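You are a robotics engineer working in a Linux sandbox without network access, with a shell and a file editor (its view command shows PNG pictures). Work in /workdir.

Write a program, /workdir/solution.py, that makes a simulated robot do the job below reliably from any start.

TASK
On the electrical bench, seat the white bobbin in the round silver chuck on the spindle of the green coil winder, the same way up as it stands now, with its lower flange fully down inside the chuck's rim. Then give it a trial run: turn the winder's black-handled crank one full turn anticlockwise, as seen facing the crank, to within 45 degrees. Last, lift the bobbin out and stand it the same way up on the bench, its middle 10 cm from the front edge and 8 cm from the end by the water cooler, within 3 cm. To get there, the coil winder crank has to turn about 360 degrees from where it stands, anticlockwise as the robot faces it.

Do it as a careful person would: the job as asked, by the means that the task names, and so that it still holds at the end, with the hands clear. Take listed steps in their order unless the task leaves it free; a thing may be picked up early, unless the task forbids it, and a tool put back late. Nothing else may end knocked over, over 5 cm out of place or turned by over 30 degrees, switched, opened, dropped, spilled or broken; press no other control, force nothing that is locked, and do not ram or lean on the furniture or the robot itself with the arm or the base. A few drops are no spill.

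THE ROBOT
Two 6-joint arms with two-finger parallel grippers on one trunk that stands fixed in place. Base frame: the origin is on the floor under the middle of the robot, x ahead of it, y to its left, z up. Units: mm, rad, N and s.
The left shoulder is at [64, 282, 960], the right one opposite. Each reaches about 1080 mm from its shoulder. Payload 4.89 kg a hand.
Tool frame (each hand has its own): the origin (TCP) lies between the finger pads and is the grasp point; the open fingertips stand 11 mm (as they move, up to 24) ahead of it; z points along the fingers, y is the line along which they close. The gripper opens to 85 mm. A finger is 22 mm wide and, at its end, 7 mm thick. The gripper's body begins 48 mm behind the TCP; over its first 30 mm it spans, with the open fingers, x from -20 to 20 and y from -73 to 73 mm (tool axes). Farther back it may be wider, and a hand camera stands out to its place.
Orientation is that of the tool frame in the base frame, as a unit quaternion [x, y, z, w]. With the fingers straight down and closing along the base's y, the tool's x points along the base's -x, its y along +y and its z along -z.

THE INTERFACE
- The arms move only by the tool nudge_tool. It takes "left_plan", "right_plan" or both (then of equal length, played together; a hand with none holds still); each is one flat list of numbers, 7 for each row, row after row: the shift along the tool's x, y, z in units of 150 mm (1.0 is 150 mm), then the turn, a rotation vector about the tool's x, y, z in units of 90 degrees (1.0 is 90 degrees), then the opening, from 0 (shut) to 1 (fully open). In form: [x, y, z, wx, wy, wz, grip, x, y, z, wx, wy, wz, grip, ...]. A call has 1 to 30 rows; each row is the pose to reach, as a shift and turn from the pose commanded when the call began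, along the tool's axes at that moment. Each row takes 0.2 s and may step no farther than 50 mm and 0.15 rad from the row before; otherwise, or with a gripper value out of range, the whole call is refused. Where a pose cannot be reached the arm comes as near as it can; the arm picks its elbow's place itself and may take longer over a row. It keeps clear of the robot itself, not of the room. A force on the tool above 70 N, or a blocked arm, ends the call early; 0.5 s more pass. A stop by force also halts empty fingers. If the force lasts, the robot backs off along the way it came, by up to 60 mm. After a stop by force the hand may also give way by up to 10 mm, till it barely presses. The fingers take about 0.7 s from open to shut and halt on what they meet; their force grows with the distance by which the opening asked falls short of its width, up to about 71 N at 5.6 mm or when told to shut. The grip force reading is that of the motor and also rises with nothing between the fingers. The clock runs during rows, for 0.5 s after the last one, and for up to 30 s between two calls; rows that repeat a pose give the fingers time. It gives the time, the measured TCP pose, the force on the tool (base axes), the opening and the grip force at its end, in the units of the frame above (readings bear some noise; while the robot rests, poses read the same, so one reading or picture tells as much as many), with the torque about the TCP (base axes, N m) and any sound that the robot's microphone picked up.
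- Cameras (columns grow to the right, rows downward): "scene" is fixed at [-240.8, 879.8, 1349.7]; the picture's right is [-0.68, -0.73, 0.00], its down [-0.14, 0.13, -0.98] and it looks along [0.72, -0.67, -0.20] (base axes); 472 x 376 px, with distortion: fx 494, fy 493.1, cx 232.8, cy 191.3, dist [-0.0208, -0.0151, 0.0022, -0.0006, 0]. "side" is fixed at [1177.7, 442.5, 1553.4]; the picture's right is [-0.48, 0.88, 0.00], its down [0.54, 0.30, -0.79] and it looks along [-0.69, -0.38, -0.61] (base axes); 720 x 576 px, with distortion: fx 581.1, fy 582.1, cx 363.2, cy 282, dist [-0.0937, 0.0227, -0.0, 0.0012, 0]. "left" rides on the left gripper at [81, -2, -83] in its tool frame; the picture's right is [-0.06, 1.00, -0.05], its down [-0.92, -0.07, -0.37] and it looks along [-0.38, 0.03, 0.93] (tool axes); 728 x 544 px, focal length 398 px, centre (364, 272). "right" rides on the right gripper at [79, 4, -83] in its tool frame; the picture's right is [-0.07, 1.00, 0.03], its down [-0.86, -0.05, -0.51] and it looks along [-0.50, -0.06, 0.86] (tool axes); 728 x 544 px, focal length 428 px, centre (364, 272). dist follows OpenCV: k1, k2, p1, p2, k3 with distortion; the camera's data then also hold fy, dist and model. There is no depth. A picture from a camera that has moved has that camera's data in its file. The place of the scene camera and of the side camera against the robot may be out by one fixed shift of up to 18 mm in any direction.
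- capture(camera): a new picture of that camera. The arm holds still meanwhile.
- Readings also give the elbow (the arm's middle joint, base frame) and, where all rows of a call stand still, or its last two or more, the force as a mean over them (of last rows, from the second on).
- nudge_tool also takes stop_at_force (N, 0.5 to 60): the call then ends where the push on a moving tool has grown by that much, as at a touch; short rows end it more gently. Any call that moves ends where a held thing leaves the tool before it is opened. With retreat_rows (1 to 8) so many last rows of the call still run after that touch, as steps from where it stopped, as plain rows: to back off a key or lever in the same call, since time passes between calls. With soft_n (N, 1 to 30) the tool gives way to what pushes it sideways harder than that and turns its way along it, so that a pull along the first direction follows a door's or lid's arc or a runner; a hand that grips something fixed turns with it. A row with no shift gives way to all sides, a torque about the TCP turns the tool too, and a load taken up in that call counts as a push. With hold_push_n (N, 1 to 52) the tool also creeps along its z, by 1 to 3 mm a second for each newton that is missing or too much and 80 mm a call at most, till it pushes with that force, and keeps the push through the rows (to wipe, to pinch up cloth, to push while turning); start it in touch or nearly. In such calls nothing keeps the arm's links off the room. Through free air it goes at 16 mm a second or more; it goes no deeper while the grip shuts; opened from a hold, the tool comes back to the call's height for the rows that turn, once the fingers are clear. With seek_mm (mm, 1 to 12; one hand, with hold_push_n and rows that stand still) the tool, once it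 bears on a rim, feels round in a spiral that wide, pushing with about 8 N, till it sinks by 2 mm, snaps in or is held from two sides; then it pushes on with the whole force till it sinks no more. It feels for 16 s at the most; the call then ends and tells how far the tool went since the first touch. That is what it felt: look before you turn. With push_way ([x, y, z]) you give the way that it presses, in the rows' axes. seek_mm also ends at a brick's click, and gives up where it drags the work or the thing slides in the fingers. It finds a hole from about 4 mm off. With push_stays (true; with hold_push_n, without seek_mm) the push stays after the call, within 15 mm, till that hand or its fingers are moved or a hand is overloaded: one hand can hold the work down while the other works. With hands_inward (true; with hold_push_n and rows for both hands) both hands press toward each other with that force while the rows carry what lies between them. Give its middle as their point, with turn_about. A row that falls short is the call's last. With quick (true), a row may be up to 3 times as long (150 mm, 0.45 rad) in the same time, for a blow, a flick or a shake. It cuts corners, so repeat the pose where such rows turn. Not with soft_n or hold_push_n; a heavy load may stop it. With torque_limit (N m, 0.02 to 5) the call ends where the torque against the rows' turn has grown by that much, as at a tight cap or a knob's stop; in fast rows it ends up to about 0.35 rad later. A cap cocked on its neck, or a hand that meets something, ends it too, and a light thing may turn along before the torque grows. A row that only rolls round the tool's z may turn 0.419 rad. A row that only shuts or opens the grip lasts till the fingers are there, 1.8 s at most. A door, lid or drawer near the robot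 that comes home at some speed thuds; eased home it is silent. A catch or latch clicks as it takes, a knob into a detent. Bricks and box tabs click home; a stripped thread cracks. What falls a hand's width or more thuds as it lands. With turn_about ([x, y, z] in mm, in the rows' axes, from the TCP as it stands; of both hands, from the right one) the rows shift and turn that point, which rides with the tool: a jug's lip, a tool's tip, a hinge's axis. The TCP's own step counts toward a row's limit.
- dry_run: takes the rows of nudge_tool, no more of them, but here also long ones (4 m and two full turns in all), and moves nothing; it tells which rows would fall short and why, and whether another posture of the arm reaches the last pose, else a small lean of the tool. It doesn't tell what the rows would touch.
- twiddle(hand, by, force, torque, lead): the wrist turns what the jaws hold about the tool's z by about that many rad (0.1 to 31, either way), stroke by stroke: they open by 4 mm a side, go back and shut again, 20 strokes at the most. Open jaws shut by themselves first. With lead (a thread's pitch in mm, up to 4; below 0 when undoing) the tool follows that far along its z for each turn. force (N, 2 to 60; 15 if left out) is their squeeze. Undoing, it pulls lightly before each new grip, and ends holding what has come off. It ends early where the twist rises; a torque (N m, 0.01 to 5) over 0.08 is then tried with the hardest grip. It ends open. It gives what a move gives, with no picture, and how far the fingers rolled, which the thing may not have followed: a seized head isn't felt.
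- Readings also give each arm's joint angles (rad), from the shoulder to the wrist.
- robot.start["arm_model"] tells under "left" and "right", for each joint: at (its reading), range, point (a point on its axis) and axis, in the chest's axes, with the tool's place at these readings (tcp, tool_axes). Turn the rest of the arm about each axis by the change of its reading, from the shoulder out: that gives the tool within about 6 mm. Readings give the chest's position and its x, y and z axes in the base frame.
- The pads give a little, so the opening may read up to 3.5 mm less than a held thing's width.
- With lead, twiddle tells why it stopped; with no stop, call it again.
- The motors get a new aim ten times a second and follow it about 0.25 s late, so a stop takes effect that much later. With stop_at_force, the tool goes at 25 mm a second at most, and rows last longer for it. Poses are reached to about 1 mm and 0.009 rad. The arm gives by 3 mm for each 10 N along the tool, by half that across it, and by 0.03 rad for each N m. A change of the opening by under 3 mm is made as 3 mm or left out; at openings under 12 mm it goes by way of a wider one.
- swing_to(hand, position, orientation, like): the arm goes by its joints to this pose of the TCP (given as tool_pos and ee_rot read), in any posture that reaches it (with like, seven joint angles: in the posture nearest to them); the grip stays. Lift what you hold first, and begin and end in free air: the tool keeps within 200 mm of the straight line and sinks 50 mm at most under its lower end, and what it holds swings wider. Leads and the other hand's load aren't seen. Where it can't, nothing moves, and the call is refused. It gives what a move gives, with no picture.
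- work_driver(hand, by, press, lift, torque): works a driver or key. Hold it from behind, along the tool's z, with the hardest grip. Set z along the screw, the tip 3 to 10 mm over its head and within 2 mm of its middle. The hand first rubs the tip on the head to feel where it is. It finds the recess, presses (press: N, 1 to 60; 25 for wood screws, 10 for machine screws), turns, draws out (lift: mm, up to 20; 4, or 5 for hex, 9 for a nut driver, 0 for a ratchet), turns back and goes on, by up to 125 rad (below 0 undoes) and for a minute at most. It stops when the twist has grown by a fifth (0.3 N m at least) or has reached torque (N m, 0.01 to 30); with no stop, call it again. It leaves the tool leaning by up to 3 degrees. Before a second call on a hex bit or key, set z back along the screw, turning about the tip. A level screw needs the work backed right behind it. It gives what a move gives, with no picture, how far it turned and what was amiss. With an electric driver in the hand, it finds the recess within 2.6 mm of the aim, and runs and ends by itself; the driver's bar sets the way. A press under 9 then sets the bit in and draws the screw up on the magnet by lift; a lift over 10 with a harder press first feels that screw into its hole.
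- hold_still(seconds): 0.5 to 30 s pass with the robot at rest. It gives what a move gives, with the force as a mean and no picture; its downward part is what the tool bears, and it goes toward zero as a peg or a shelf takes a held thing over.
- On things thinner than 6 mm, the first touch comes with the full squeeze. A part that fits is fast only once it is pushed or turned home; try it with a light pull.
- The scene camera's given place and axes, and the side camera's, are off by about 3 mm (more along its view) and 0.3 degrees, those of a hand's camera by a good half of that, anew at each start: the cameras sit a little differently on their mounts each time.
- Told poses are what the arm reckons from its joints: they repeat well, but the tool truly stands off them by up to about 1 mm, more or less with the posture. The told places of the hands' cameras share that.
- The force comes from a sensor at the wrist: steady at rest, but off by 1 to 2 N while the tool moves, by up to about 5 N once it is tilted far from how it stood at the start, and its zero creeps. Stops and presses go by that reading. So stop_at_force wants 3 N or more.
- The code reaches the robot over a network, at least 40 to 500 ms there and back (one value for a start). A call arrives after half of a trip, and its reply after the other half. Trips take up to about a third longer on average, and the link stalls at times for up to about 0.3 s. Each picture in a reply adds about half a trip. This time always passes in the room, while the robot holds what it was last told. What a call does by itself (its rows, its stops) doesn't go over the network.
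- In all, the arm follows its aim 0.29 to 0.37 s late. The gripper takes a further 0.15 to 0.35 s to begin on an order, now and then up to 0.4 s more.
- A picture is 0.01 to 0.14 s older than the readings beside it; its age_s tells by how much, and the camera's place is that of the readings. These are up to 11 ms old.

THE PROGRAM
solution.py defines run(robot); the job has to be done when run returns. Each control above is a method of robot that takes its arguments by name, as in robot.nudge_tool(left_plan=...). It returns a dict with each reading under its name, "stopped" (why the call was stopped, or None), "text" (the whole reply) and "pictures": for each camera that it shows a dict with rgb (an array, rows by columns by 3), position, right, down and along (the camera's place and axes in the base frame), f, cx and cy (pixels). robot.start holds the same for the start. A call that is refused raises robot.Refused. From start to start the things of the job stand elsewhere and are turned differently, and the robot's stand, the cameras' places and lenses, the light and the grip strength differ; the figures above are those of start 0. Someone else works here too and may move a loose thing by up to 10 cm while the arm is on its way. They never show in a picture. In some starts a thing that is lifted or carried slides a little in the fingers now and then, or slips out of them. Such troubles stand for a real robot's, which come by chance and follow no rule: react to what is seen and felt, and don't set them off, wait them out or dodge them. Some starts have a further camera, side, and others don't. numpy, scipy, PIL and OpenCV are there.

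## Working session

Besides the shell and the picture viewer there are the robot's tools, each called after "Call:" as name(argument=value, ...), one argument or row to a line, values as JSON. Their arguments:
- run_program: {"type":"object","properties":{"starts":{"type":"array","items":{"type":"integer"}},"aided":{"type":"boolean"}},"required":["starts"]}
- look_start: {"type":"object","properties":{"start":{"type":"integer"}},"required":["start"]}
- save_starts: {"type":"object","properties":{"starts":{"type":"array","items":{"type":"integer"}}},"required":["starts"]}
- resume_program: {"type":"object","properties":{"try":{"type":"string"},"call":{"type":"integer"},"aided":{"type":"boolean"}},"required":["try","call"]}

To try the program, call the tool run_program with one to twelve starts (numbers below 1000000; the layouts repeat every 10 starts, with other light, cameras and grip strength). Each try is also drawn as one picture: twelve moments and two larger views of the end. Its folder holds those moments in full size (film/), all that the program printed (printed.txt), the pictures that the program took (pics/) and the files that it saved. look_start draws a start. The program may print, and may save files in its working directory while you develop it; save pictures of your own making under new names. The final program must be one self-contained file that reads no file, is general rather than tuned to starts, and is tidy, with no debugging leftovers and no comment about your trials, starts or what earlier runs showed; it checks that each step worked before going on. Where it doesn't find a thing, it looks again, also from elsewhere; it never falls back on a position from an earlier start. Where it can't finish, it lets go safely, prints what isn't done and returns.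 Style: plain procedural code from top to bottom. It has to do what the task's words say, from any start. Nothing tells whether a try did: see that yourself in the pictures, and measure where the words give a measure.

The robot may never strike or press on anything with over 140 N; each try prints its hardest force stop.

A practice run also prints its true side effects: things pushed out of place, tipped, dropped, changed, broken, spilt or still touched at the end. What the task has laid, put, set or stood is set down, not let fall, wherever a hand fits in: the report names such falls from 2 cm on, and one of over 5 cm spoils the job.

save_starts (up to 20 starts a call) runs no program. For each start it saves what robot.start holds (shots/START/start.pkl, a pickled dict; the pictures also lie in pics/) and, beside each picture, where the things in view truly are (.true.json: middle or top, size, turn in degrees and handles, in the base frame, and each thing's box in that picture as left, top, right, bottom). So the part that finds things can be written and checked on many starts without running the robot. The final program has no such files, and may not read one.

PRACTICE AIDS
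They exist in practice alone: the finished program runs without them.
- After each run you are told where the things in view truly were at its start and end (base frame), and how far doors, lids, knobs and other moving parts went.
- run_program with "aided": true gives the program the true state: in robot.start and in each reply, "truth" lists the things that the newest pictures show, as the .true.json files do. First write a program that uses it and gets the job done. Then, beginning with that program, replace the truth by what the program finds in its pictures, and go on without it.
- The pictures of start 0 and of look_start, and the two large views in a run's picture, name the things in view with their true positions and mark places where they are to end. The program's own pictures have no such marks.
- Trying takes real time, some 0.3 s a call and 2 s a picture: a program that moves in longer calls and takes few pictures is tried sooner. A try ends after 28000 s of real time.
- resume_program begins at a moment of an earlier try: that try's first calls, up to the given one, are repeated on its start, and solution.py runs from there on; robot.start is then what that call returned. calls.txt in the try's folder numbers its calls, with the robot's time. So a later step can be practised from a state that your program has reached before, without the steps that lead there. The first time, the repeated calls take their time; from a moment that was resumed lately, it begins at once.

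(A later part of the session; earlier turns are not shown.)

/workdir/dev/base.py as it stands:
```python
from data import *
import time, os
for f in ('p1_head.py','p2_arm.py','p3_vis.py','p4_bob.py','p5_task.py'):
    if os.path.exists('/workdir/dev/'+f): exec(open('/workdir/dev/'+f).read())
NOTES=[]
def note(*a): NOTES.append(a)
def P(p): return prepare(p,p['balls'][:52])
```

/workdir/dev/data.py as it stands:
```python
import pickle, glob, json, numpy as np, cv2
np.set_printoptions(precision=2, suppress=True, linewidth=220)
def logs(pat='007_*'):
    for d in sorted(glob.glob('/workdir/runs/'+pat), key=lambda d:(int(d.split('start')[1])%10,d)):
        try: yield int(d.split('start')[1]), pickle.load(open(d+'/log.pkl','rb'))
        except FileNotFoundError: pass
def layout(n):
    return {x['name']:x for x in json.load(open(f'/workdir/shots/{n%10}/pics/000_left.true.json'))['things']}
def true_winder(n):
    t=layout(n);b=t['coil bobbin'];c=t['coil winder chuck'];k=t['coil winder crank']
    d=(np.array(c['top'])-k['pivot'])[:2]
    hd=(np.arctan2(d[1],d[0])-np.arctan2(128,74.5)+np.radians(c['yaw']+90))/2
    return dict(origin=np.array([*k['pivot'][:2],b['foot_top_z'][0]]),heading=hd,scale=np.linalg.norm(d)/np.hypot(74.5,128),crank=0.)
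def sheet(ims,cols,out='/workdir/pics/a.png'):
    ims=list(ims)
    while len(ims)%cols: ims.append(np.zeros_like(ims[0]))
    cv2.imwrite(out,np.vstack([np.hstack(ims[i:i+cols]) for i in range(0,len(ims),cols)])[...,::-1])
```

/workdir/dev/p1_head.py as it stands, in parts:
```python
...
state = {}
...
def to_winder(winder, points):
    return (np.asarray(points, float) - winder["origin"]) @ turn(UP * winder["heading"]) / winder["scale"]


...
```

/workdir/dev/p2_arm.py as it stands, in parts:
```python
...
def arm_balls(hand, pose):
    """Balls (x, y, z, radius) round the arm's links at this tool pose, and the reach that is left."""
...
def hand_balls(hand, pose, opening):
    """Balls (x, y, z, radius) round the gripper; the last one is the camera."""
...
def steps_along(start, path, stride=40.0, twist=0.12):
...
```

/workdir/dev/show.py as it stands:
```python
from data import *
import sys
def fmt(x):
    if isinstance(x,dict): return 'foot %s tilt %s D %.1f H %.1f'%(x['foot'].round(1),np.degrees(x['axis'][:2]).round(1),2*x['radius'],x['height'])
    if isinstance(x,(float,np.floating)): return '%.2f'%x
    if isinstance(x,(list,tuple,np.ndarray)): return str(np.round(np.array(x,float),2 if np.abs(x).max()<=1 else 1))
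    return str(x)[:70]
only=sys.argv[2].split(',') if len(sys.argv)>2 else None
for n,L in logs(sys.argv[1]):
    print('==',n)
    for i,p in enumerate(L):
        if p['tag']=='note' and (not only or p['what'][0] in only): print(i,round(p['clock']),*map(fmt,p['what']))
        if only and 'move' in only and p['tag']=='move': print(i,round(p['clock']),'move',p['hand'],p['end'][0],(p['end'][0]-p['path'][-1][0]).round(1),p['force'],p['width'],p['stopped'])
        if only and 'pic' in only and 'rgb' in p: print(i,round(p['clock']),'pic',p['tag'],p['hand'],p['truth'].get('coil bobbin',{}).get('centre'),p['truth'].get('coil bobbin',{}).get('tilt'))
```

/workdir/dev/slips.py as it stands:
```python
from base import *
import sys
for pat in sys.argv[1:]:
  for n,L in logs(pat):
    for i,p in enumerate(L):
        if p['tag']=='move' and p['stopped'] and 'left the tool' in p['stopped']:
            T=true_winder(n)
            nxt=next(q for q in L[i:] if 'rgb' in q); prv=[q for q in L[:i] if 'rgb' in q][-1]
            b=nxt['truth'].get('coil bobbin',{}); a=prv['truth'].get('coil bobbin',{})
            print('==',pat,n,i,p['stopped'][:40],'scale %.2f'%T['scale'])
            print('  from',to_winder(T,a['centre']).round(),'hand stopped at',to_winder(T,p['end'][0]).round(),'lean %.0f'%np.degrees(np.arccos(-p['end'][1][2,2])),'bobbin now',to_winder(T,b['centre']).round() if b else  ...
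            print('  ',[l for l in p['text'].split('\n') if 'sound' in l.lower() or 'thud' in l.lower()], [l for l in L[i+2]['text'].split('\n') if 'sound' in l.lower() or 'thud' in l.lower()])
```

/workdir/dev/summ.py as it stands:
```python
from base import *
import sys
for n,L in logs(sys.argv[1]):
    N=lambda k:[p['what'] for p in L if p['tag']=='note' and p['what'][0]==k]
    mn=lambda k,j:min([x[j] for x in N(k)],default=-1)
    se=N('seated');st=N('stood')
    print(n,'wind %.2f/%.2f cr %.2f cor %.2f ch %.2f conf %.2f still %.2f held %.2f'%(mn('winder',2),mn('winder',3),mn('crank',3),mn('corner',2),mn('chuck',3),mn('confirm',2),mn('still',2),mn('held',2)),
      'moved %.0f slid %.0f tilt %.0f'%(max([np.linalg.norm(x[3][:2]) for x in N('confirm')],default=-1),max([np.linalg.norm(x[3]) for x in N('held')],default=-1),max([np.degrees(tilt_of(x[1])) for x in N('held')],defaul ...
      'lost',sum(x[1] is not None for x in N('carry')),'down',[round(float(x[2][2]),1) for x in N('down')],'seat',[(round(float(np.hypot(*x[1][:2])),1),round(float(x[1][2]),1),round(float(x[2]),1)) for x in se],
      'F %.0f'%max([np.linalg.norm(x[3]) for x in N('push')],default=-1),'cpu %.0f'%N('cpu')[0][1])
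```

Call:
run_program(
  starts=[143,130,150,151,152,153,154,155,156,157,158,159],
  aided=true,
)

```text
start 143: the program ran to its end; ended at 189 s after 92 calls; force stops 0; side effects: none; picture: runs/018_start143/film.png
truly, at the start (base frame, mm): coil bobbin middle [746.0, 114.0, 806.0], turned 136.0 degrees; coil winder chuck top [950.0, 102.0, 832.0], turned -84.0 degrees; coil winder crank middle [873.0, -18.0, 893.0], turned to -0.0 degrees (shut 0.0, open 360.0); cartridge fuse middle [815.0, 323.0, 821.0], turned -84.0 degrees; cartridge fuse middle [810.0, 371.0, 821.0], turned -84.0 degrees; cartridge fuse middle [805.0, 419.0, 821.0], turned -84.0 degrees
truly, at the end (base frame, mm): coil bobbin middle [835.0, -107.0, 806.0], turned 172.0 degrees; coil winder chuck top [950.0, 102.0, 832.0], turned -84.0 degrees; coil winder crank middle [873.0, -17.0, 893.0], turned to 362.4 degrees (shut 0.0, open 360.0)
truly, parts that move: coil winder crank turns from 0 (shut) to 360 (open) degrees: -0 at the start, -0 to 362.4 on the way, 362.4 at the end; coil winder spindle turns from 0 (shut) to 360 (open) degrees: -0 at the start, -0 to 1449.6 on the way, 1449.6 at the end; coil winder supply spool turns from 0 (shut) to 360 (open) degrees: 0 at the start, 0 to 652.8 on the way, 652.8 at the end; coil winder zero button slides from 0 (shut) to 4 (open) mm: -0 at the start, -0 to -0 on the way, -0 at the end; fuse tester test button slides from 0 (shut) to 4 (open) mm: -0 at the start, -0 to -0 on the way, -0 at the end; electrical bench pliers drawer slides from 0 (shut) to 303 (open) mm: 48.1 at the start, 48.1 to 48.1 on the way, 48.1 at the end; electrical bench bobbins drawer slides from 0 (shut) to 303 (open) mm: 0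 at the start, 0 to 0 on the way, 0 at the end

start 130: the program ran to its end; ended at 173 s after 92 calls; force stops 0; side effects: none; picture: runs/018_start130/film.png
truly, at the start (base frame, mm): coil bobbin middle [783.0, 302.0, 929.0], turned -149.0 degrees; coil winder chuck top [814.0, 151.0, 958.0], turned -86.0 degrees; coil winder crank middle [720.0, 16.0, 1028.0], turned to -0.0 degrees (shut 0.0, open 360.0); cartridge fuse middle [683.0, 373.0, 944.0], turned -60.0 degrees; cartridge fuse middle [663.0, 467.0, 944.0], turned -86.0 degrees; cartridge fuse middle [659.0, 522.0, 944.0], turned -86.0 degrees; coil winder zero button middle [801.0, 22.0, 1058.0], slid to -0.0 (shut 0.0, open 4.0); cartridge fuse middle [655.0, 577.0, 944.0], turned -86.0 degrees
truly, at the end (base frame, mm): coil bobbin middle [659.0, -100.0, 929.0], turned -101.0 degrees; coil winder chuck top [814.0, 151.0, 958.0], turned -86.0 degrees; coil winder crank middle [720.0, 16.0, 1028.0], turned to 360.3 degrees (shut 0.0, open 360.0)
truly, parts that move: coil winder crank turns from 0 (shut) to 360 (open) degrees: -0 at the start, -0 to 360.3 on the way, 360.3 at the end; coil winder zero button slides from 0 (shut) to 4 (open) mm: -0 at the start, -0 to -0 on the way, -0 at the end; coil winder spindle turns from 0 (shut) to 360 (open) degrees: -0 at the start, -0.1 to 1441 on the way, 1441 at the end; coil winder supply spool turns from 0 (shut) to 360 (open) degrees: 0 at the start, 0 to 716 on the way, 715.5 at the end; fuse tester test button slides from 0 (shut) to 4 (open) mm: -0 at the start, -0 to -0 on the way, -0 at the end; electrical bench pliers drawer slides from 0 (shut) to 348 (open) mm: 0 at the start, 0 to 0 on the way, 0 at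 the end; electrical bench bobbins drawer slides from 0 (shut) to 348 (open) mm: 0 at the start, 0 to 0 on the way, 0 at the end

start 150: the program ran to its end; ended at 181 s after 92 calls; force stops 0; side effects: none; picture: runs/018_start150/film.png
truly, at the start (base frame, mm): coil bobbin middle [783.0, 302.0, 929.0], turned -149.0 degrees; coil winder chuck top [814.0, 151.0, 958.0], turned -86.0 degrees; coil winder crank middle [720.0, 16.0, 1028.0], turned to -0.0 degrees (shut 0.0, open 360.0); coil winder zero button middle [801.0, 22.0, 1058.0], slid to -0.0 (shut 0.0, open 4.0)
truly, at the end (base frame, mm): coil bobbin middle [662.0, -101.0, 929.0], turned -110.0 degrees; coil winder chuck top [814.0, 151.0, 958.0], turned -86.0 degrees; coil winder crank middle [720.0, 16.0, 1028.0], turned to 360.8 degrees (shut 0.0, open 360.0)
truly, parts that move: coil winder crank turns from 0 (shut) to 360 (open) degrees: -0 at the start, -0 to 360.8 on the way, 360.8 at the end; coil winder zero button slides from 0 (shut) to 4 (open) mm: -0 at the start, -0 to -0 on the way, -0 at the end; coil winder spindle turns from 0 (shut) to 360 (open) degrees: -0 at the start, -0 to 1443.1 on the way, 1443.1 at the end; coil winder supply spool turns from 0 (shut) to 360 (open) degrees: 0 at the start, 0 to 658.4 on the way, 658.4 at the end; fuse tester test button slides from 0 (shut) to 4 (open) mm: -0 at the start, -0 to -0 on the way, -0 at the end; electrical bench pliers drawer slides from 0 (shut) to 348 (open) mm: 0 at the start, 0 to 0 on the way, 0 at the end; electrical bench bobbins drawer slides from 0 (shut) to 348 (open) mm: 0 at the start, 0 to 0 on the way, 0 at the end

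start 151: the program ran to its end; ended at 179 s after 92 calls; force stops 0; side effects: none; picture: runs/018_start151/film.png
truly, at the start (base frame, mm): coil bobbin middle [723.0, 106.0, 830.0], turned 111.0 degrees; coil winder chuck top [762.0, -44.0, 855.0], turned -142.0 degrees; coil winder crank middle [616.0, -42.0, 917.0], turned to -0.0 degrees (shut 0.0, open 360.0); coil winder zero button middle [661.0, -99.0, 943.0], slid to -0.0 (shut 0.0, open 4.0); coil winder spindle middle [762.0, -44.0, 852.0], turned to -0.0 degrees (shut 0.0, open 360.0); coil winder supply spool middle [831.0, -86.0, 852.0], turned to 0.0 degrees (shut 0.0, open 360.0)
truly, at the end (base frame, mm): coil bobbin middle [515.0, -62.0, 830.0], turned 126.0 degrees; coil winder chuck top [762.0, -44.0, 855.0], turned -142.0 degrees; coil winder crank middle [617.0, -42.0, 917.0], turned to 360.7 degrees (shut 0.0, open 360.0)
truly, parts that move: coil winder crank turns from 0 (shut) to 360 (open) degrees: -0 at the start, -0.4 to 360.7 on the way, 360.7 at the end; coil winder zero button slides from 0 (shut) to 4 (open) mm: -0 at the start, -0 to -0 on the way, -0 at the end; coil winder spindle turns from 0 (shut) to 360 (open) degrees: -0 at the start, -1.7 to 1442.8 on the way, 1442.8 at the end; coil winder supply spool turns from 0 (shut) to 360 (open) degrees: 0 at the start, 0 to 630.3 on the way, 630.3 at the end; fuse tester test button slides from 0 (shut) to 4 (open) mm: -0 at the start, -0 to -0 on the way, -0 at the end; electrical bench pliers drawer slides from 0 (shut) to 309 (open) mm: 48.2 at the start, 48.2 to 48.2 on the way, 48.2 at the end

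start 152: the program ran to its end; ended at 199 s after 112 calls; force stops 0; side effects: none; picture: runs/018_start152/film.png
truly, at the start (base frame, mm): coil bobbin middle [691.0, 143.0, 918.0], turned 74.0 degrees; coil winder chuck top [837.0, 83.0, 946.0], turned -89.0 degrees; coil winder crank middle [740.0, -45.0, 1014.0], turned to -0.0 degrees (shut 0.0, open 360.0)
truly, at the end (base frame, mm): coil bobbin middle [680.0, -154.0, 918.0], turned 76.0 degrees; coil winder chuck top [837.0, 83.0, 946.0], turned -89.0 degrees; coil winder crank middle [740.0, -45.0, 1014.0], turned to 360.4 degrees (shut 0.0, open 360.0)
truly, parts that move: coil winder crank turns from 0 (shut) to 360 (open) degrees: -0 at the start, -0 to 361 on the way, 360.4 at the end; coil winder spindle turns from 0 (shut) to 360 (open) degrees: -0 at the start, -0 to 1444.1 on the way, 1441.4 at the end; coil winder supply spool turns from 0 (shut) to 360 (open) degrees: 0 at the start, 0 to 634.7 on the way, 634.7 at the end; coil winder zero button slides from 0 (shut) to 4 (open) mm: -0 at the start, -0 to -0 on the way, -0 at the end; fuse tester test button slides from 0 (shut) to 4 (open) mm: -0 at the start, -0 to -0 on the way, -0 at the end; electrical bench pliers drawer slides from 0 (shut) to 340 (open) mm: 0 at the start, 0 to 0 on the way, 0 at the end; electrical bench bobbins drawer slides from 0 (shut) to 340 (open) mm: 0 at the start, 0 to 0 on the way, 0 at the end

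start 153: the program ran to its end; ended at 194 s after 92 calls; force stops 0; side effects: none; picture: runs/018_start153/film.png
truly, at the start (base frame, mm): coil bobbin middle [746.0, 114.0, 806.0], turned 136.0 degrees; coil winder chuck top [950.0, 101.0, 832.0], turned -84.0 degrees; coil winder crank middle [873.0, -19.0, 893.0], turned to -0.0 degrees (shut 0.0, open 360.0); cartridge fuse middle [815.0, 323.0, 821.0], turned -84.0 degrees; cartridge fuse middle [810.0, 371.0, 821.0], turned -84.0 degrees; cartridge fuse middle [805.0, 419.0, 821.0], turned -84.0 degrees; cartridge fuse middle [801.0, 499.0, 821.0], turned -59.0 degrees; coil winder zero button middle [943.0, -12.0, 918.0], slid to -0.0 (shut 0.0, open 4.0)
truly, at the end (base frame, mm): coil bobbin middle [831.0, -111.0, 806.0], turned 165.0 degrees; coil winder chuck top [950.0, 101.0, 832.0], turned -84.0 degrees; coil winder crank middle [873.0, -18.0, 893.0], turned to 361.0 degrees (shut 0.0, open 360.0)
truly, parts that move: coil winder crank turns from 0 (shut) to 360 (open) degrees: -0 at the start, -0 to 361 on the way, 361 at the end; coil winder zero button slides from 0 (shut) to 4 (open) mm: -0 at the start, -0 to -0 on the way, -0 at the end; coil winder spindle turns from 0 (shut) to 360 (open) degrees: -0 at the start, -0 to 1443.8 on the way, 1443.8 at the end; coil winder supply spool turns from 0 (shut) to 360 (open) degrees: 0 at the start, 0 to 594 on the way, 594 at the end; fuse tester test button slides from 0 (shut) to 4 (open) mm: -0 at the start, -0 to -0 on the way, -0 at the end; electrical bench pliers drawer slides from 0 (shut) to 303 (open) mm: 48.1 at the start, 48.1 to 48.1 on the way, 48.1 at the end; electrical bench bobbins drawer slides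 from 0 (shut) to 303 (open) mm: 0 at the start, 0 to 0 on the way, 0 at the end

start 154: the program ran to its end; ended at 185 s after 92 calls; force stops 0; side effects: none; picture: runs/018_start154/film.png
truly, at the start (base frame, mm): coil bobbin middle [682.0, 184.0, 829.0], turned 106.0 degrees; coil winder chuck top [828.0, 101.0, 855.0], turned -89.0 degrees; coil winder crank middle [738.0, -16.0, 918.0], turned to -0.0 degrees (shut 0.0, open 360.0); cartridge fuse middle [709.0, 308.0, 844.0], turned -125.0 degrees; cartridge fuse middle [709.0, 390.0, 844.0], turned -89.0 degrees; cartridge fuse middle [708.0, 443.0, 844.0], turned -89.0 degrees; cartridge fuse middle [708.0, 495.0, 844.0], turned -89.0 degrees; fuse tester test button middle [851.0, 450.0, 852.0], slid to -0.0 (shut 0.0, open 4.0); coil winder spindle middle [828.0, 101.0, 853.0], turned to -0.0 degrees (shut 0.0, open 360.0); coil winder zero button middle [810.0, -15.0, 945.0], slid to -0.0 (shut 0.0, open 4.0); electrical bench pliers drawer middle [702.0, 388.0, 682.0], slid to 59.9 (shut 0.0, open 313.0); coil winder supply spool middle [905.0, 130.0, 853.0], turned to 0.0 degrees (shut 0.0, open 360.0)
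truly, at the end (base frame, mm): coil bobbin middle [687.0, -109.0, 829.0], turned 157.0 degrees; coil winder chuck top [828.0, 101.0, 855.0], turned -89.0 degrees; coil winder crank middle [738.0, -16.0, 918.0], turned to 361.1 degrees (shut 0.0, open 360.0)
truly, parts that move: coil winder crank turns from 0 (shut) to 360 (open) degrees: -0 at the start, -0 to 361.1 on the way, 361.1 at the end; fuse tester test button slides from 0 (shut) to 4 (open) mm: -0 at the start, -0 to -0 on the way, -0 at the end; coil winder spindle turns from 0 (shut) to 360 (open) degrees: -0 at the start, -0 to 1444.2 on the way, 1444.2 at the end; coil winder zero button slides from 0 (shut) to 4 (open) mm: -0 at the start, -0 to -0 on the way, -0 at the end; electrical bench pliers drawer slides from 0 (shut) to 313 (open) mm: 59.9 at the start, 59.9 to 59.9 on the way, 59.9 at the end; coil winder supply spool turns from 0 (shut) to 360 (open) degrees: 0 at the start, 0 to 372.9 on the way, 372.9 at the end; electrical bench bobbins drawer slides from 0 (shut) to 313 (open) mm: 0 at the start, 0 to 0 on the way, 0 at the end

start 155: the program ran to its end; ended at 198 s after 92 calls; force stops 0; side effects: none; picture: runs/018_start155/film.png
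truly, at the start (base frame, mm): coil bobbin middle [663.0, 109.0, 914.0], turned 94.0 degrees; coil winder chuck top [818.0, -51.0, 943.0], turned -95.0 degrees; coil winder crank middle [707.0, -168.0, 1011.0], turned to -0.0 degrees (shut 0.0, open 360.0); coil winder zero button middle [786.0, -174.0, 1040.0], slid to -0.0 (shut 0.0, open 4.0); cartridge fuse middle [714.0, 221.0, 929.0], turned -95.0 degrees; cartridge fuse middle [719.0, 277.0, 929.0], turned -95.0 degrees; coil winder spindle middle [818.0, -51.0, 940.0], turned to -0.0 degrees (shut 0.0, open 360.0); cartridge fuse middle [724.0, 332.0, 929.0], turned -95.0 degrees
truly, at the end (base frame, mm): coil bobbin middle [633.0, -269.0, 914.0], turned 98.0 degrees; coil winder chuck top [818.0, -51.0, 943.0], turned -95.0 degrees; coil winder crank middle [707.0, -167.0, 1011.0], turned to 360.9 degrees (shut 0.0, open 360.0)
truly, parts that move: coil winder crank turns from 0 (shut) to 360 (open) degrees: -0 at the start, -0.1 to 360.9 on the way, 360.9 at the end; coil winder zero button slides from 0 (shut) to 4 (open) mm: -0 at the start, -0 to -0 on the way, -0 at the end; coil winder spindle turns from 0 (shut) to 360 (open) degrees: -0 at the start, -0.3 to 1443.6 on the way, 1443.6 at the end; coil winder supply spool turns from 0 (shut) to 360 (open) degrees: 0 at the start, 0 to 636.6 on the way, 636.6 at the end; fuse tester test button slides from 0 (shut) to 4 (open) mm: -0 at the start, -0 to -0 on the way, -0 at the end; electrical bench pliers drawer slides from 0 (shut) to 341 (open) mm: 0 at the start, 0 to 0 on the way, 0 at the end; electrical bench bobbins drawer slides from 0 (shut) to 341 (open) mm: 0 at the start, 0 to 0 on the way, 0 at the end

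start 156: the program ran to its end; ended at 202 s after 94 calls; force stops 0; side effects: none; picture: runs/018_start156/film.png
truly, at the start (base frame, mm): coil bobbin middle [652.0, 62.0, 846.0], turned 10.0 degrees; coil winder chuck top [839.0, 33.0, 872.0], turned -89.0 degrees; coil winder crank middle [750.0, -85.0, 935.0], turned to -0.0 degrees (shut 0.0, open 360.0); cartridge fuse middle [722.0, 230.0, 859.0], turned -115.0 degrees; cartridge fuse middle [716.0, 321.0, 859.0], turned -89.0 degrees; coil winder zero button middle [823.0, -83.0, 961.0], slid to -0.0 (shut 0.0, open 4.0); cartridge fuse middle [715.0, 372.0, 859.0], turned -89.0 degrees; cartridge fuse middle [714.0, 424.0, 859.0], turned -89.0 degrees; coil winder spindle middle [839.0, 33.0, 870.0], turned to -0.0 degrees (shut 0.0, open 360.0)
truly, at the end (base frame, mm): coil bobbin middle [700.0, -175.0, 846.0], turned 69.0 degrees; coil winder chuck top [839.0, 33.0, 872.0], turned -89.0 degrees; coil winder crank middle [750.0, -85.0, 935.0], turned to 360.1 degrees (shut 0.0, open 360.0)
truly, parts that move: coil winder crank turns from 0 (shut) to 360 (open) degrees: -0 at the start, -0 to 360.1 on the way, 360.1 at the end; coil winder zero button slides from 0 (shut) to 4 (open) mm: -0 at the start, -0 to -0 on the way, -0 at the end; coil winder spindle turns from 0 (shut) to 360 (open) degrees: -0 at the start, -0 to 1440.5 on the way, 1440.5 at the end; coil winder supply spool turns from 0 (shut) to 360 (open) degrees: 0 at the start, 0 to 614.9 on the way, 614.9 at the end; fuse tester test button slides from 0 (shut) to 4 (open) mm: -0 at the start, -0 to -0 on the way, -0 at the end; electrical bench pliers drawer slides from 0 (shut) to 313 (open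) mm: 0 at the start, 0 to 0 on the way, 0 at the end; electrical bench bobbins drawer slides from 0 (shut) to 313 (open) mm: 0 at the start, 0 to 0 on the way, 0 at the end

start 157: the program ran to its end; ended at 182 s after 92 calls; force stops 0; side effects: none; picture: runs/018_start157/film.png
truly, at the start (base frame, mm): coil bobbin middle [721.0, 265.0, 847.0], turned 128.0 degrees; coil winder chuck top [807.0, 141.0, 872.0], turned -86.0 degrees; coil winder crank middle [722.0, 19.0, 935.0], turned to -0.0 degrees (shut 0.0, open 360.0); coil winder zero button middle [795.0, 24.0, 962.0], slid to -0.0 (shut 0.0, open 4.0); cartridge fuse middle [659.0, 349.0, 861.0], turned -67.0 degrees; cartridge fuse middle [672.0, 426.0, 861.0], turned -86.0 degrees; cartridge fuse middle [669.0, 478.0, 861.0], turned -86.0 degrees; coil winder spindle middle [807.0, 141.0, 870.0], turned to -0.0 degrees (shut 0.0, open 360.0); cartridge fuse middle [665.0, 529.0, 861.0], turned -86.0 degrees; coil winder supply spool middle [882.0, 175.0, 869.0], turned to 0.0 degrees (shut 0.0, open 360.0); fuse tester test button middle [812.0, 493.0, 869.0], slid to -0.0 (shut 0.0, open 4.0)
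truly, at the end (base frame, mm): coil bobbin middle [677.0, -76.0, 847.0], turned -139.0 degrees; coil winder chuck top [807.0, 141.0, 872.0], turned -86.0 degrees; coil winder crank middle [722.0, 20.0, 935.0], turned to 362.3 degrees (shut 0.0, open 360.0)
truly, parts that move: coil winder crank turns from 0 (shut) to 360 (open) degrees: -0 at the start, -0 to 362.3 on the way, 362.3 at the end; coil winder zero button slides from 0 (shut) to 4 (open) mm: -0 at the start, -0 to -0 on the way, -0 at the end; coil winder spindle turns from 0 (shut) to 360 (open) degrees: -0 at the start, -0 to 1449.1 on the way, 1449.1 at the end; coil winder supply spool turns from 0 (shut) to 360 (open) degrees: 0 at the start, 0 to 482.3 on the way, 482.3 at the end; fuse tester test button slides from 0 (shut) to 4 (open) mm: -0 at the start, -0 to -0 on the way, -0 at the end; electrical bench pliers drawer slides from 0 (shut) to 315 (open) mm: 60.2 at the start, 60.2 to 60.2 on the way, 60.2 at the end; electrical bench bobbins drawer slides from 0 (shut) to 315 (open) mm: 0 at the start, 0 to 0 on the way, 0 at the end

start 158: the program ran to its end; ended at 198 s after 92 calls; force stops 0; side effects: none; picture: runs/018_start158/film.png
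truly, at the start (base frame, mm): coil bobbin middle [613.0, 185.0, 923.0], turned -139.0 degrees; coil winder chuck top [829.0, 36.0, 951.0], turned -92.0 degrees; coil winder crank middle [723.0, -86.0, 1020.0], turned to -0.0 degrees (shut 0.0, open 360.0); coil winder zero button middle [803.0, -89.0, 1049.0], slid to -0.0 (shut 0.0, open 4.0); cartridge fuse middle [712.0, 306.0, 939.0], turned -92.0 degrees; cartridge fuse middle [714.0, 361.0, 939.0], turned -92.0 degrees
truly, at the end (base frame, mm): coil bobbin middle [654.0, -196.0, 923.0], turned -113.0 degrees; coil winder chuck top [829.0, 36.0, 951.0], turned -92.0 degrees; coil winder crank middle [723.0, -97.0, 1018.0], turned to 338.6 degrees (shut 0.0, open 360.0)
truly, parts that move: coil winder crank turns from 0 (shut) to 360 (open) degrees: -0 at the start, -0.9 to 358.1 on the way, 338.6 at the end; coil winder zero button slides from 0 (shut) to 4 (open) mm: -0 at the start, -0 to -0 on the way, -0 at the end; coil winder spindle turns from 0 (shut) to 360 (open) degrees: -0 at the start, -3.6 to 1432.5 on the way, 1354.4 at the end; coil winder supply spool turns from 0 (shut) to 360 (open) degrees: 0 at the start, 0 to 432.6 on the way, 432.6 at the end; fuse tester test button slides from 0 (shut) to 4 (open) mm: -0 at the start, -0 to -0 on the way, -0 at the end; electrical bench pliers drawer slides from 0 (shut) to 343 (open) mm: 30.6 at the start, 30.6 to 30.6 on the way, 30.6 at the end; electrical bench bobbins drawer slides from 0 (shut) to 343 (open) mm: 62.5 at the start, 62.5 to 62.5 on the way, 62.5 at the end

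start 159: the program ran to its end; ended at 208 s after 92 calls; force stops 0; side effects: none; picture: runs/018_start159/film.png
truly, at the start (base frame, mm): coil bobbin middle [605.0, -104.0, 906.0], turned -122.0 degrees; coil winder chuck top [840.0, -70.0, 934.0], turned -96.0 degrees; coil winder crank middle [729.0, -183.0, 1001.0], turned to -0.0 degrees (shut 0.0, open 360.0); coil winder zero button middle [806.0, -191.0, 1030.0], slid to -0.0 (shut 0.0, open 4.0)
truly, at the end (base frame, mm): coil bobbin middle [656.0, -281.0, 906.0], turned -90.0 degrees; coil winder chuck top [840.0, -70.0, 934.0], turned -96.0 degrees; coil winder crank middle [729.0, -184.0, 1001.0], turned to 359.0 degrees (shut 0.0, open 360.0)
truly, parts that move: coil winder crank turns from 0 (shut) to 360 (open) degrees: -0 at the start, -0.7 to 359 on the way, 359 at the end; coil winder zero button slides from 0 (shut) to 4 (open) mm: -0 at the start, -0 to -0 on the way, -0 at the end; coil winder spindle turns from 0 (shut) to 360 (open) degrees: -0 at the start, -2.9 to 1436.1 on the way, 1436.1 at the end; coil winder supply spool turns from 0 (shut) to 360 (open) degrees: 0 at the start, 0 to 486.4 on the way, 486.4 at the end; fuse tester test button slides from 0 (shut) to 4 (open) mm: -0 at the start, -0 to -0 on the way, -0 at the end; electrical bench pliers drawer slides from 0 (shut) to 336 (open) mm: 0 at the start, 0 to 0 on the way, 0 at the end
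```

```bash
cd /workdir/dev; python summ.py '018*' | cut -c1-210; python slips.py '018*'; python gaps.py '018*'
```

```text
130 wind 0.92/0.84 cr 0.78 cor 1.00 ch 0.92 conf 0.94 still 0.75 held 0.96 moved 4 slid 2 tilt 1 lost 0 down [2.3, 3.0] seat [(0.4, 3.2, 0.3)] F 22 cpu 6
150 wind 0.94/0.85 cr 1.00 cor 1.00 ch 0.92 conf 0.94 still 0.79 held 0.92 moved 8 slid 2 tilt 1 lost 0 down [2.6, 4.7] seat [(1.0, 3.4, 0.8)] F 10 cpu 7
151 wind 0.76/0.87 cr 1.00 cor 1.00 ch 0.89 conf 0.90 still 0.85 held 0.91 moved 5 slid 1 tilt 1 lost 0 down [1.7, 2.9] seat [(0.7, 2.3, 0.3)] F 9 cpu 6
152 wind 0.92/0.82 cr 1.00 cor 1.00 ch 0.94 conf 0.96 still 0.86 held 0.96 moved 3 slid 2 tilt 2 lost 0 down [6.2, 1.6, 3.0] seat [(2.1, 4.8, 6.6), (1.0, 1.9, 0.8)] F 25 cpu 8
143 wind 1.00/0.83 cr 0.88 cor 1.00 ch 0.84 conf 0.97 still 0.83 held 0.94 moved 1 slid 1 tilt 1 lost 0 down [1.8, 1.0] seat [(0.4, 2.2, 0.4)] F 22 cpu 6
153 wind 0.98/0.87 cr 1.00 cor 1.00 ch 0.91 conf 0.97 still 0.80 held 0.93 moved 1 slid 20 tilt 0 lost 0 down [1.7, 1.4] seat [(0.6, 2.4, 0.5)] F 17 cpu 6
154 wind 0.99/0.87 cr 0.95 cor 1.00 ch 0.98 conf 0.98 still 0.78 held 0.98 moved 2 slid 2 tilt 1 lost 0 down [1.9, 1.6] seat [(0.8, 2.5, 0.8)] F 20 cpu 7
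155 wind 0.98/0.87 cr 1.00 cor 1.00 ch 0.87 conf 0.91 still 0.81 held 0.90 moved 1 slid 3 tilt 1 lost 0 down [1.1, 1.8] seat [(1.1, 2.2, 0.5)] F 14 cpu 6
156 wind 0.84/0.88 cr 1.00 cor 1.00 ch 0.82 conf 0.97 still 0.81 held 0.96 moved 1 slid 2 tilt 1 lost 0 down [0.6, 1.2] seat [(0.6, 1.0, 0.7)] F 16 cpu 6
157 wind 0.71/0.83 cr 0.97 cor 0.76 ch 0.92 conf 0.98 still 0.84 held 0.97 moved 3 slid 2 tilt 1 lost 0 down [2.0, 2.0] seat [(0.7, 3.3, 0.4)] F 13 cpu 6
158 wind 0.99/0.87 cr 1.00 cor 1.00 ch 0.90 conf 0.93 still 0.78 held 0.95 moved 4 slid 4 tilt 1 lost 0 down [2.2, 3.8] seat [(1.4, 3.4, 0.5)] F 8 cpu 6
159 wind 0.96/0.80 cr 0.68 cor 1.00 ch 0.85 conf 0.95 still 0.85 held 0.89 moved 2 slid 2 tilt 1 lost 0 down [1.5, 1.6] seat [(0.1, 1.8, 0.1)] F 7 cpu 6
130 spare 32@58 room 19@97 crankroom 9 clutter 18@25 mutual 165 ['l40']
150 spare 31@16 room 18@101 crankroom 8 clutter 23@25 mutual 172 ['l39']
151 spare 51@39 room -4@8 crankroom 3 clutter 63@16 mutual 212 ['l30']
152 spare 34@88 room 18@131 crankroom 7 clutter 74@16 mutual 141 ['l39']
143 spare 13@76 room 8@111 crankroom 5 clutter 82@75 mutual 205 ['l45']
153 spare 13@76 room 5@111 crankroom 2 clutter 81@75 mutual 214 ['l45']
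154 spare 32@58 room 11@108 crankroom 1 clutter 52@16 mutual 165 ['l40']
155 spare 27@76 room 19@108 crankroom 10 clutter 17@25 mutual 27 ['l45']
156 spare 33@76 room 14@108 crankroom 6 clutter 66@75 mutual 125 ['l40']
157 spare 34@76 room 11@29 crankroom 5 clutter 29@25 mutual 183 ['l40']
158 spare 26@13 room 15@29 crankroom 5 clutter 38@16 mutual 105 ['l39']
159 spare 14@76 room 15@29 crankroom 5 clutter 80@55 mutual 51 ['l45']
```

```bash
cd /workdir/dev; python - <<'E'
from base import *
for n,L in logs('018_start158'):
    for i,p in enumerate(L):
        if 'rgb' in p and i>40:
            k=p['truth'].get('coil winder crank'); print(i,p['clock'],p['tag'],{a:b for a,b in k.items() if a in('centre','turned','angle','at','value','joint')} if k else None)
    print(k)
E
python show.py 018_start158 move,push,crank | sed -n '22,75p' | cut -c1-140; python show.py 018_start152 chuck,held,down,seated,confirm,pic | cut -c1-150 | head -50
```

```text
42 53.7 measure_bobbin {'centre': [723.0, -86.0, 1020.0]}
47 57.3 check_crank {'centre': [723.0, -86.0, 1020.0]}
86 153.6 check_crank {'centre': [723.0, -87.0, 1020.0]}
89 157.2 measure_bobbin {'centre': [723.0, -87.0, 1020.0]}
91 159.4 measure_bobbin {'centre': [723.0, -87.0, 1020.0]}
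95 162.0 pick_up {'centre': [723.0, -87.0, 1020.0]}
98 165.1 pick_up {'centre': [723.0, -87.0, 1020.0]}
103 176.5 measure_held {'centre': [723.0, -97.0, 1018.0]}
106 178.6 measure_held {'centre': [723.0, -97.0, 1018.0]}
112 188.2 measure_bobbin {'centre': [723.0, -97.0, 1018.0]}
114 190.4 measure_bobbin {'centre': [723.0, -97.0, 1018.0]}
{'name': 'coil winder crank', 'centre': [723.0, -97.0, 1018.0], 'handles': [[697.0, -107.0, 1044.0]], 'moves': 'turns', 'axis': [-1.0, 0.04, 0.0], 'pivot': [751.0, -87.0, 990.0], 'now': 338.6, 'shut_open': [0.0, 360.0]}
50 65 move left [ 692.6  -86.1 1046.1] [-0.6 -0.2  0. ] [0.9, -0.6, -1.4] 40.9 None
51 70 move left [ 694.2  -56.9 1039.1] [-0.3 -0.8  1.5] [1.6, -1.8, 1.1] 22.4 None
52 70 push [31.4 30.4] 0.00 [ 1.6 -1.8  1.1] 22.40 None
53 73 move left [ 694.6  -35.5 1017. ] [-0.8 -1.   2.9] [3.9, -1.8, 3.1] 22.4 None
54 73 push [62.4 60.4] 0.81 [ 3.9 -1.8  3.1] 22.40 None
55 75 move left [694.8 -28.6 989.4] [-0.9 -0.4  3.9] [4.0, -2.9, 4.8] 22.4 None
56 75 push [90. 88.] 2.44 [ 4.  -2.9  4.8] 22.40 None
57 77 move left [694.8 -28.6 989.2] [ 0.   0.  -0.2] [4.1, -1.0, -4.9] 22.4 None
58 85 move left [693.5 -30.9 991.4] [-0.3 -0.7  0.1] [1.1, -0.6, -1.5] 35.6 None
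59 90 move left [693.1 -38.7 961.6] [-0.4 -0.3  3.2] [0.8, 0.6, 5.6] 22.4 None
60 90 push [119.  121.5] 4.06 [0.8 0.6 5.6] 22.40 None
61 92 move left [692.2 -59.7 941.8] [-0.4 -1.   2.9] [0.5, -0.4, 2.3] 22.4 None
62 92 push [150.  153.5] 2.03 [ 0.5 -0.4  2.3] 22.40 None
63 94 move left [692.2 -59.8 941.8] [ 0.  -0.1  0. ] [0.6, 0.5, -0.4] 22.4 None
64 101 move left [689.  -63.7 942.4] [ 0.1 -0.3  0.1] [1.3, -0.6, -1.5] 35.6 None
65 107 move left [688.  -91.  938.4] [ 0.2 -0.9  1.2] [3.7, -2.8, -2.3] 22.8 None
66 107 push [184.5 185.5] 0.00 [ 3.7 -2.8 -2.3] 22.80 None
67 109 move left [ 687.1 -112.4  945.7] [ 0.2 -0.9  1.9] [3.9, -2.8, -2.1] 22.8 None
68 109 push [210.  211.5] 0.00 [ 3.9 -2.8 -2.1] 22.80 None
69 111 move left [ 687.1 -112.5  945.7] [ 0.  -0.1  0. ] [2.6, 1.9, -3.9] 22.8 None
70 118 move left [ 691.8 -116.3  938.1] [-0.2  0.4 -0.2] [1.0, -0.5, -1.9] 36.0 None
71 123 move left [ 691.  -137.9  961.5] [-0.1 -0.   0.5] [1.5, 2.5, -4.7] 22.4 None
72 123 push [242.5 243. ] 0.00 [ 1.5  2.5 -4.7] 22.40 None
73 126 move left [ 690.6 -144.8  988.1] [-0.2 -0.3  0.2] [2.2, -0.3, -7.1] 22.4 None
74 126 push [270.  270.5] 0.00 [ 2.2 -0.3 -7.1] 22.40 None
75 127 move left [ 690.6 -144.8  988.1] [0. 0. 0.] [2.6, 1.7, -7.8] 22.4 None
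76 136 move left [ 690.6 -144.9  988.1] [-0.2 -0.4 -0.3] [1.4, -0.7, -0.9] 35.6 None
77 141 move left [ 691.  -137.3 1019.3] [-0.2 -1.4  1. ] [2.2, -2.6, 0.5] 22.8 None
78 141 push [301.5 300.5] 0.00 [ 2.2 -2.6  0.5] 22.80 None
79 143 move left [ 691.7 -114.3 1042. ] [-0.4 -1.8  2.1] [2.3, -6.6, -0.4] 22.8 None
80 143 push [332.5 330.5] 0.81 [ 2.3 -6.6 -0.4] 22.80 None
81 146 move left [ 693.   -85.5 1049.7] [-0.3 -1.6  3.6] [0.7, -7.0, 3.8] 22.8 None
82 146 push [360. 358.] 2.44 [ 0.7 -7.   3.8] 22.80 None
83 147 move left [ 693.   -85.4 1049.7] [0.  0.1 0. ] [-0.2, -2.0, -3.3] 22.8 None
84 152 move left [ 662.3  -57.3 1085.5] [ 0.3 -0.3  0.4] [0.1, -1.8, -4.6] 35.6 None
85 154 move left [ 664.2  -72.9 1134.7] [ 0.1  0.1 -0.8] [0.5, -0.7, -3.3] 85.1 None
87 154 crank 3.00 [-1.7] 1.00
88 157 move left [ 840.1   78.9 1074.5] [-0.5  0.7 -0. ] [-0.1, -0.6, -1.7] 73.3 None
90 159 move left [ 797.8   23.2 1074.4] [ 0.7 -0.2 -0.1] [-0.2, -0.4, -2.0] 73.3 None
94 162 move left [ 823.5   41.1 1025.7] [-0.1  0.  -0.2] [-0.1, -0.6, -1.7] 73.3 None
97 165 move left [828.6  36.5 991.9] [-0.1 -0.3  0.4] [-0.4, -0.5, -1.5] 73.3 None
101 176 move left [ 653.4 -195.8  958.6] [-0.9  0.6  0. ] [0.5, 0.1, -1.7] 54.5 None
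105 179 move left [ 654.7 -195.4  952. ] [ 0.3  0.4 -0. ] [0.4, -0.3, -1.2] 54.5 None
108 182 move left [ 654.3 -196.5  941.7] [-0.2 -1.1 25.8] [0.2, 0.1, -0.1] 54.5 stopped in row 10 (left hand): the force on the tool changed
110 187 move left [ 641.8 -194.3 1010.8] [0.3 1.2 0.3] [0.3, -0.8, -1.5] 73.9 None
111 188 move left [ 639.9 -155.9 1019.2] [ 0.2 -0.5 -0.2] [0.5, -0.3, -1.0] 73.9 None
113 190 move left [ 636.8 -224.7 1019.4] [ 0.   0.6 -0. ] [0.1, 0.1, -1.6] 73.9 None
118 196 move left [ 367.   397.3 1278.5] [-3.  -2.7  1.1] [-0.3, -0.5, -0.6] 73.9 None
119 198 move right [ 369.8 -400.2 1277.6] [-0.2 -0.2  0.2] [-0.2, 0.4, -0.5] 85.1 None
== 152
2 5 pic overlook left [691.0, 143.0, 918.0] 0
3 5 pic overlook right [691.0, 143.0, 918.0] 0
10 14 pic measure_chuck left [691.0, 143.0, 918.0] 0
12 16 pic measure_chuck left [691.0, 143.0, 918.0] 0
14 18 pic measure_chuck left [691.0, 143.0, 918.0] 0
15 18 chuck [835.1  86.1 954.2  37.2] [-0.1  1.5  5.9  0.1] 0.94
17 20 pic measure_bobbin left [691.0, 143.0, 918.0] 0
19 22 pic measure_bobbin left [691.0, 143.0, 918.0] 0
21 22 confirm foot [688.4 143.6 898.8] tilt [0.4 0.1] D 57.7 H 42.9 1.00 [-2.4 -1.2  6.4]
23 24 pic pick_up left [691.0, 143.0, 918.0] 0
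26 27 pic pick_up left [691.0, 143.0, 918.0] 0
31 33 pic measure_held left [837.0, 84.0, 994.0] 1
32 33 held foot [835.7  86.6 975. ] tilt [-0.4  0.5] D 57.7 H 43.4 0.99 [ 0.46 -0.63  0.05]
34 35 pic measure_held left [836.0, 84.0, 981.0] 0
35 35 held foot [835.5  85.  960.8] tilt [-0.4  0.6] D 57.7 H 43.4 0.96 [ 0.94 -0.75 -0.67]
37 37 down stopped in row 9 (left hand): the force on the tool changed by as much [0.8 0.2 6.2] [-0.2 -0.6  0.9]
40 43 pic measure_bobbin left [837.0, 83.0, 971.0] 6
42 45 pic measure_bobbin left [837.0, 83.0, 971.0] 6
44 45 confirm foot [834.1  87.9 952.7] tilt [ 2.9 -5.9] D 57.6 H 43.0 0.99 [-1.   1.8  4.8]
45 45 seated [-1.   1.8  4.8] 6.58
47 47 pic measure_bobbin left [837.0, 83.0, 971.0] 6
49 48 pic measure_bobbin left [837.0, 83.0, 971.0] 6
51 48 confirm foot [834.6  87.5 952.3] tilt [ 2.8 -5.9] D 57.7 H 43.0 0.99 [ 0.47 -0.4  -0.4 ]
53 50 pic pick_up left [837.0, 83.0, 971.0] 6
56 53 pic pick_up left [837.0, 83.0, 971.0] 6
61 57 pic measure_held left [837.0, 82.0, 994.0] 0
62 57 held foot [836.   84.7 974.6] tilt [-0.4  0.1] D 57.7 H 43.4 0.99 [0.11 0.21 0.41]
64 58 pic measure_held left [837.0, 82.0, 981.0] 0
65 58 held foot [835.9  84.9 962. ] tilt [-0.  -0.2] D 57.7 H 43.4 0.97 [ 0.22 -0.38  0.1 ]
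67 62 down stopped in row 11 (left hand): the force on the tool changed by as muc [ 0.1 -0.5  1.6] [ 0.2 -0.2  0.4]
70 68 pic measure_bobbin left [837.0, 82.0, 968.0] 0
72 69 pic measure_bobbin left [837.0, 82.0, 968.0] 0
74 69 confirm foot [834.7  84.9 949.7] tilt [ 0.6 -0.6] D 57.6 H 43.0 0.97 [-1.   0.1  1.9]
75 69 seated [-1.   0.1  1.9] 0.84
77 72 pic check_crank left [837.0, 82.0, 968.0] 0
116 160 pic check_crank left [837.0, 82.0, 968.0] 0
119 164 pic measure_bobbin left [837.0, 82.0, 968.0] 0
121 165 pic measure_bobbin left [837.0, 82.0, 968.0] 0
123 165 confirm foot [835.4  84.8 948.8] tilt [ 0.2 -0.4] D 57.7 H 43.0 0.96 [ 0.69 -0.11 -0.91]
125 167 pic pick_up left [837.0, 82.0, 968.0] 0
128 170 pic pick_up left [837.0, 82.0, 968.0] 0
133 180 pic measure_held left [679.0, -154.0, 934.0] 2
134 180 held foot [ 677.  -153.   914.3] tilt [-2.2  0.1] D 57.6 H 43.5 0.97 [-0.2  0.5 -2.2]
136 182 pic measure_held left [679.0, -153.0, 929.0] 0
137 182 held foot [ 676.9 -152.3  909.9] tilt [ 0.  -0.3] D 57.7 H 43.6 1.00 [-0.36  0.25  0.  ]
139 185 down stopped in row 10 (left hand): the force on the tool changed by as muc [ 0.7 -0.1  3. ] [-0.4 -1.3  1.5]
142 191 pic measure_bobbin left [680.0, -154.0, 918.0] 0
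144 192 pic measure_bobbin left [680.0, -154.0, 918.0] 0
146 192 confirm foot [ 677.3 -153.2  898.6] tilt [0.4 0. ] D 57.6 H 43.0 0.99 [ 0.2 -0.3  2.8]
```

```bash
cd /workdir/dev; ls ../runs/018_start158/film; cat > t8.py <<'E'
from base import *
import sys
for n,L in logs(sys.argv[1]):
    i=[i for i,p in enumerate(L) if p['tag']=='note' and p['what'][0]=='carry'][-1]
    q=[q for q in L[:i] if 'rgb' in q][-1];state.update(q['st']);mv=L[i-1];h=mv['hand'];T=true_winder(n)
    hd=lambda a:np.degrees([np.arctan2(a[1,2],a[0,2])-T['heading'],np.arccos(-a[2,2])]).round()
    if len(sys.argv)>2:
        print(state['winder'],T)
        for p,a in mv['path']: print(to_winder(T,p).round(),hd(a))
    best=[]
    for s in steps_along(mv['path'][0],mv['path'],5.):
        B=np.vstack([arm_balls(h,s)[0],hand_balls(h,s,mv['width'])]);l=to_winder(T,B[:,:3])
        rad=np.maximum(np.hypot(l[:,1],l[:,2]-149.5)-11.4,0);ax=np.maximum(np.maximum(-80-l[:,0],l[:,0]),0)
        d=np.hypot(rad,ax)*T['scale']-B[:,3];best.append((d.min().round(1),int(d.argmin()),to_winder(T,s[0]).round(),hd(s[1])))
    print(n,min(best,key=lambda x:x[0]))
E
python t8.py 018_start158 v; python t8.py '018*'; python t8.py '015*'
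```

```text
00_0s.png
01_17s.png
02_31s.png
03_52s.png
04_65s.png
05_85s.png
06_96s.png
07_113s.png
08_127s.png
09_152s.png
10_175s.png
11_198s.png
{'origin': array([750.86, -88.75, 897.4 ]), 'heading': np.float64(-0.04193282911883241), 'scale': np.float64(0.9944503394483036), 'crank': np.float64(6.254378060854487)} {'origin': array([751., -87., 901.]), 'heading': np.float64(-0.03647681488853324), 'scale': np.float64(0.9834213927209045), 'crank': 0.0}
[ 74. 128. 117.] [-37.  22.]
[-15. 129. 117.] [-29.  22.]
[-18. 129.  65.] [-29.  22.]
[-86. 129.  65.] [-23.  22.]
[-89. 129.  59.] [-23.  22.]
[-101.  129.   59.] [-22.  22.]
[-101.  129.   59.] [-22.  22.]
[ -94. -115.   59.] [-0. 22.]
158 (np.float64(17.5), 60, array([-97.,  -8.,  59.]), array([-10.,  22.]))
130 (np.float64(20.6), 60, array([-100.,  -10.,   60.]), array([-9., 22.]))
150 (np.float64(25.9), 57, array([-103.,  -38.,   60.]), array([-6., 22.]))
151 (np.float64(22.4), 53, array([-101.,  -19.,   63.]), array([ 0., 22.]))
152 (np.float64(17.8), 57, array([-97., -18.,  63.]), array([-11.,  22.]))
143 (np.float64(27.1), 53, array([-103.,  -23.,   65.]), array([-8., 30.]))
153 (np.float64(24.7), 53, array([-100.,  -27.,   62.]), array([-9., 30.]))
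154 (np.float64(19.9), 60, array([-115.,   -3.,   59.]), array([-6., 14.]))
155 (np.float64(28.4), 53, array([-98., -27.,  62.]), array([-8., 30.]))
156 (np.float64(23.6), 53, array([-104.,  -19.,   64.]), array([-2., 22.]))
157 (np.float64(19.8), 60, array([-111.,   -3.,   66.]), array([-5., 14.]))
158 (np.float64(17.5), 60, array([-97.,  -8.,  59.]), array([-10.,  22.]))
159 (np.float64(29.4), 53, array([-98., -28.,  60.]), array([-7., 30.]))
130 (np.float64(20.0), 49, array([-154.,  -49.,   60.]), array([-59.,  14.]))
131 (np.float64(12.8), 42, array([-152.,   13.,  144.]), array([89.,  6.]))
132 (np.float64(26.8), 60, array([-107.,   -4.,   59.]), array([-11.,  22.]))
133 (np.float64(28.9), 53, array([-105.,  -23.,   61.]), array([-8., 30.]))
143 (np.float64(28.5), 45, array([-84., -98.,  71.]), array([-0., 30.]))
134 (np.float64(17.5), 56, array([-116.,    8.,   67.]), array([23., 14.]))
135 (np.float64(36.0), 53, array([-106.,  -22.,   61.]), array([-9., 30.]))
136 (np.float64(31.7), 49, array([ -85., -105.,   66.]), array([13., 14.]))
137 (np.float64(30.5), 49, array([ -82., -106.,   69.]), array([10., 14.]))
147 (np.float64(28.3), 49, array([ -81., -102.,   69.]), array([12., 14.]))
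138 (np.float64(28.5), 53, array([-108.,  -22.,   64.]), array([-9., 22.]))
139 (np.float64(27.1), 60, array([-106.,   -2.,   61.]), array([-7., 22.]))
```

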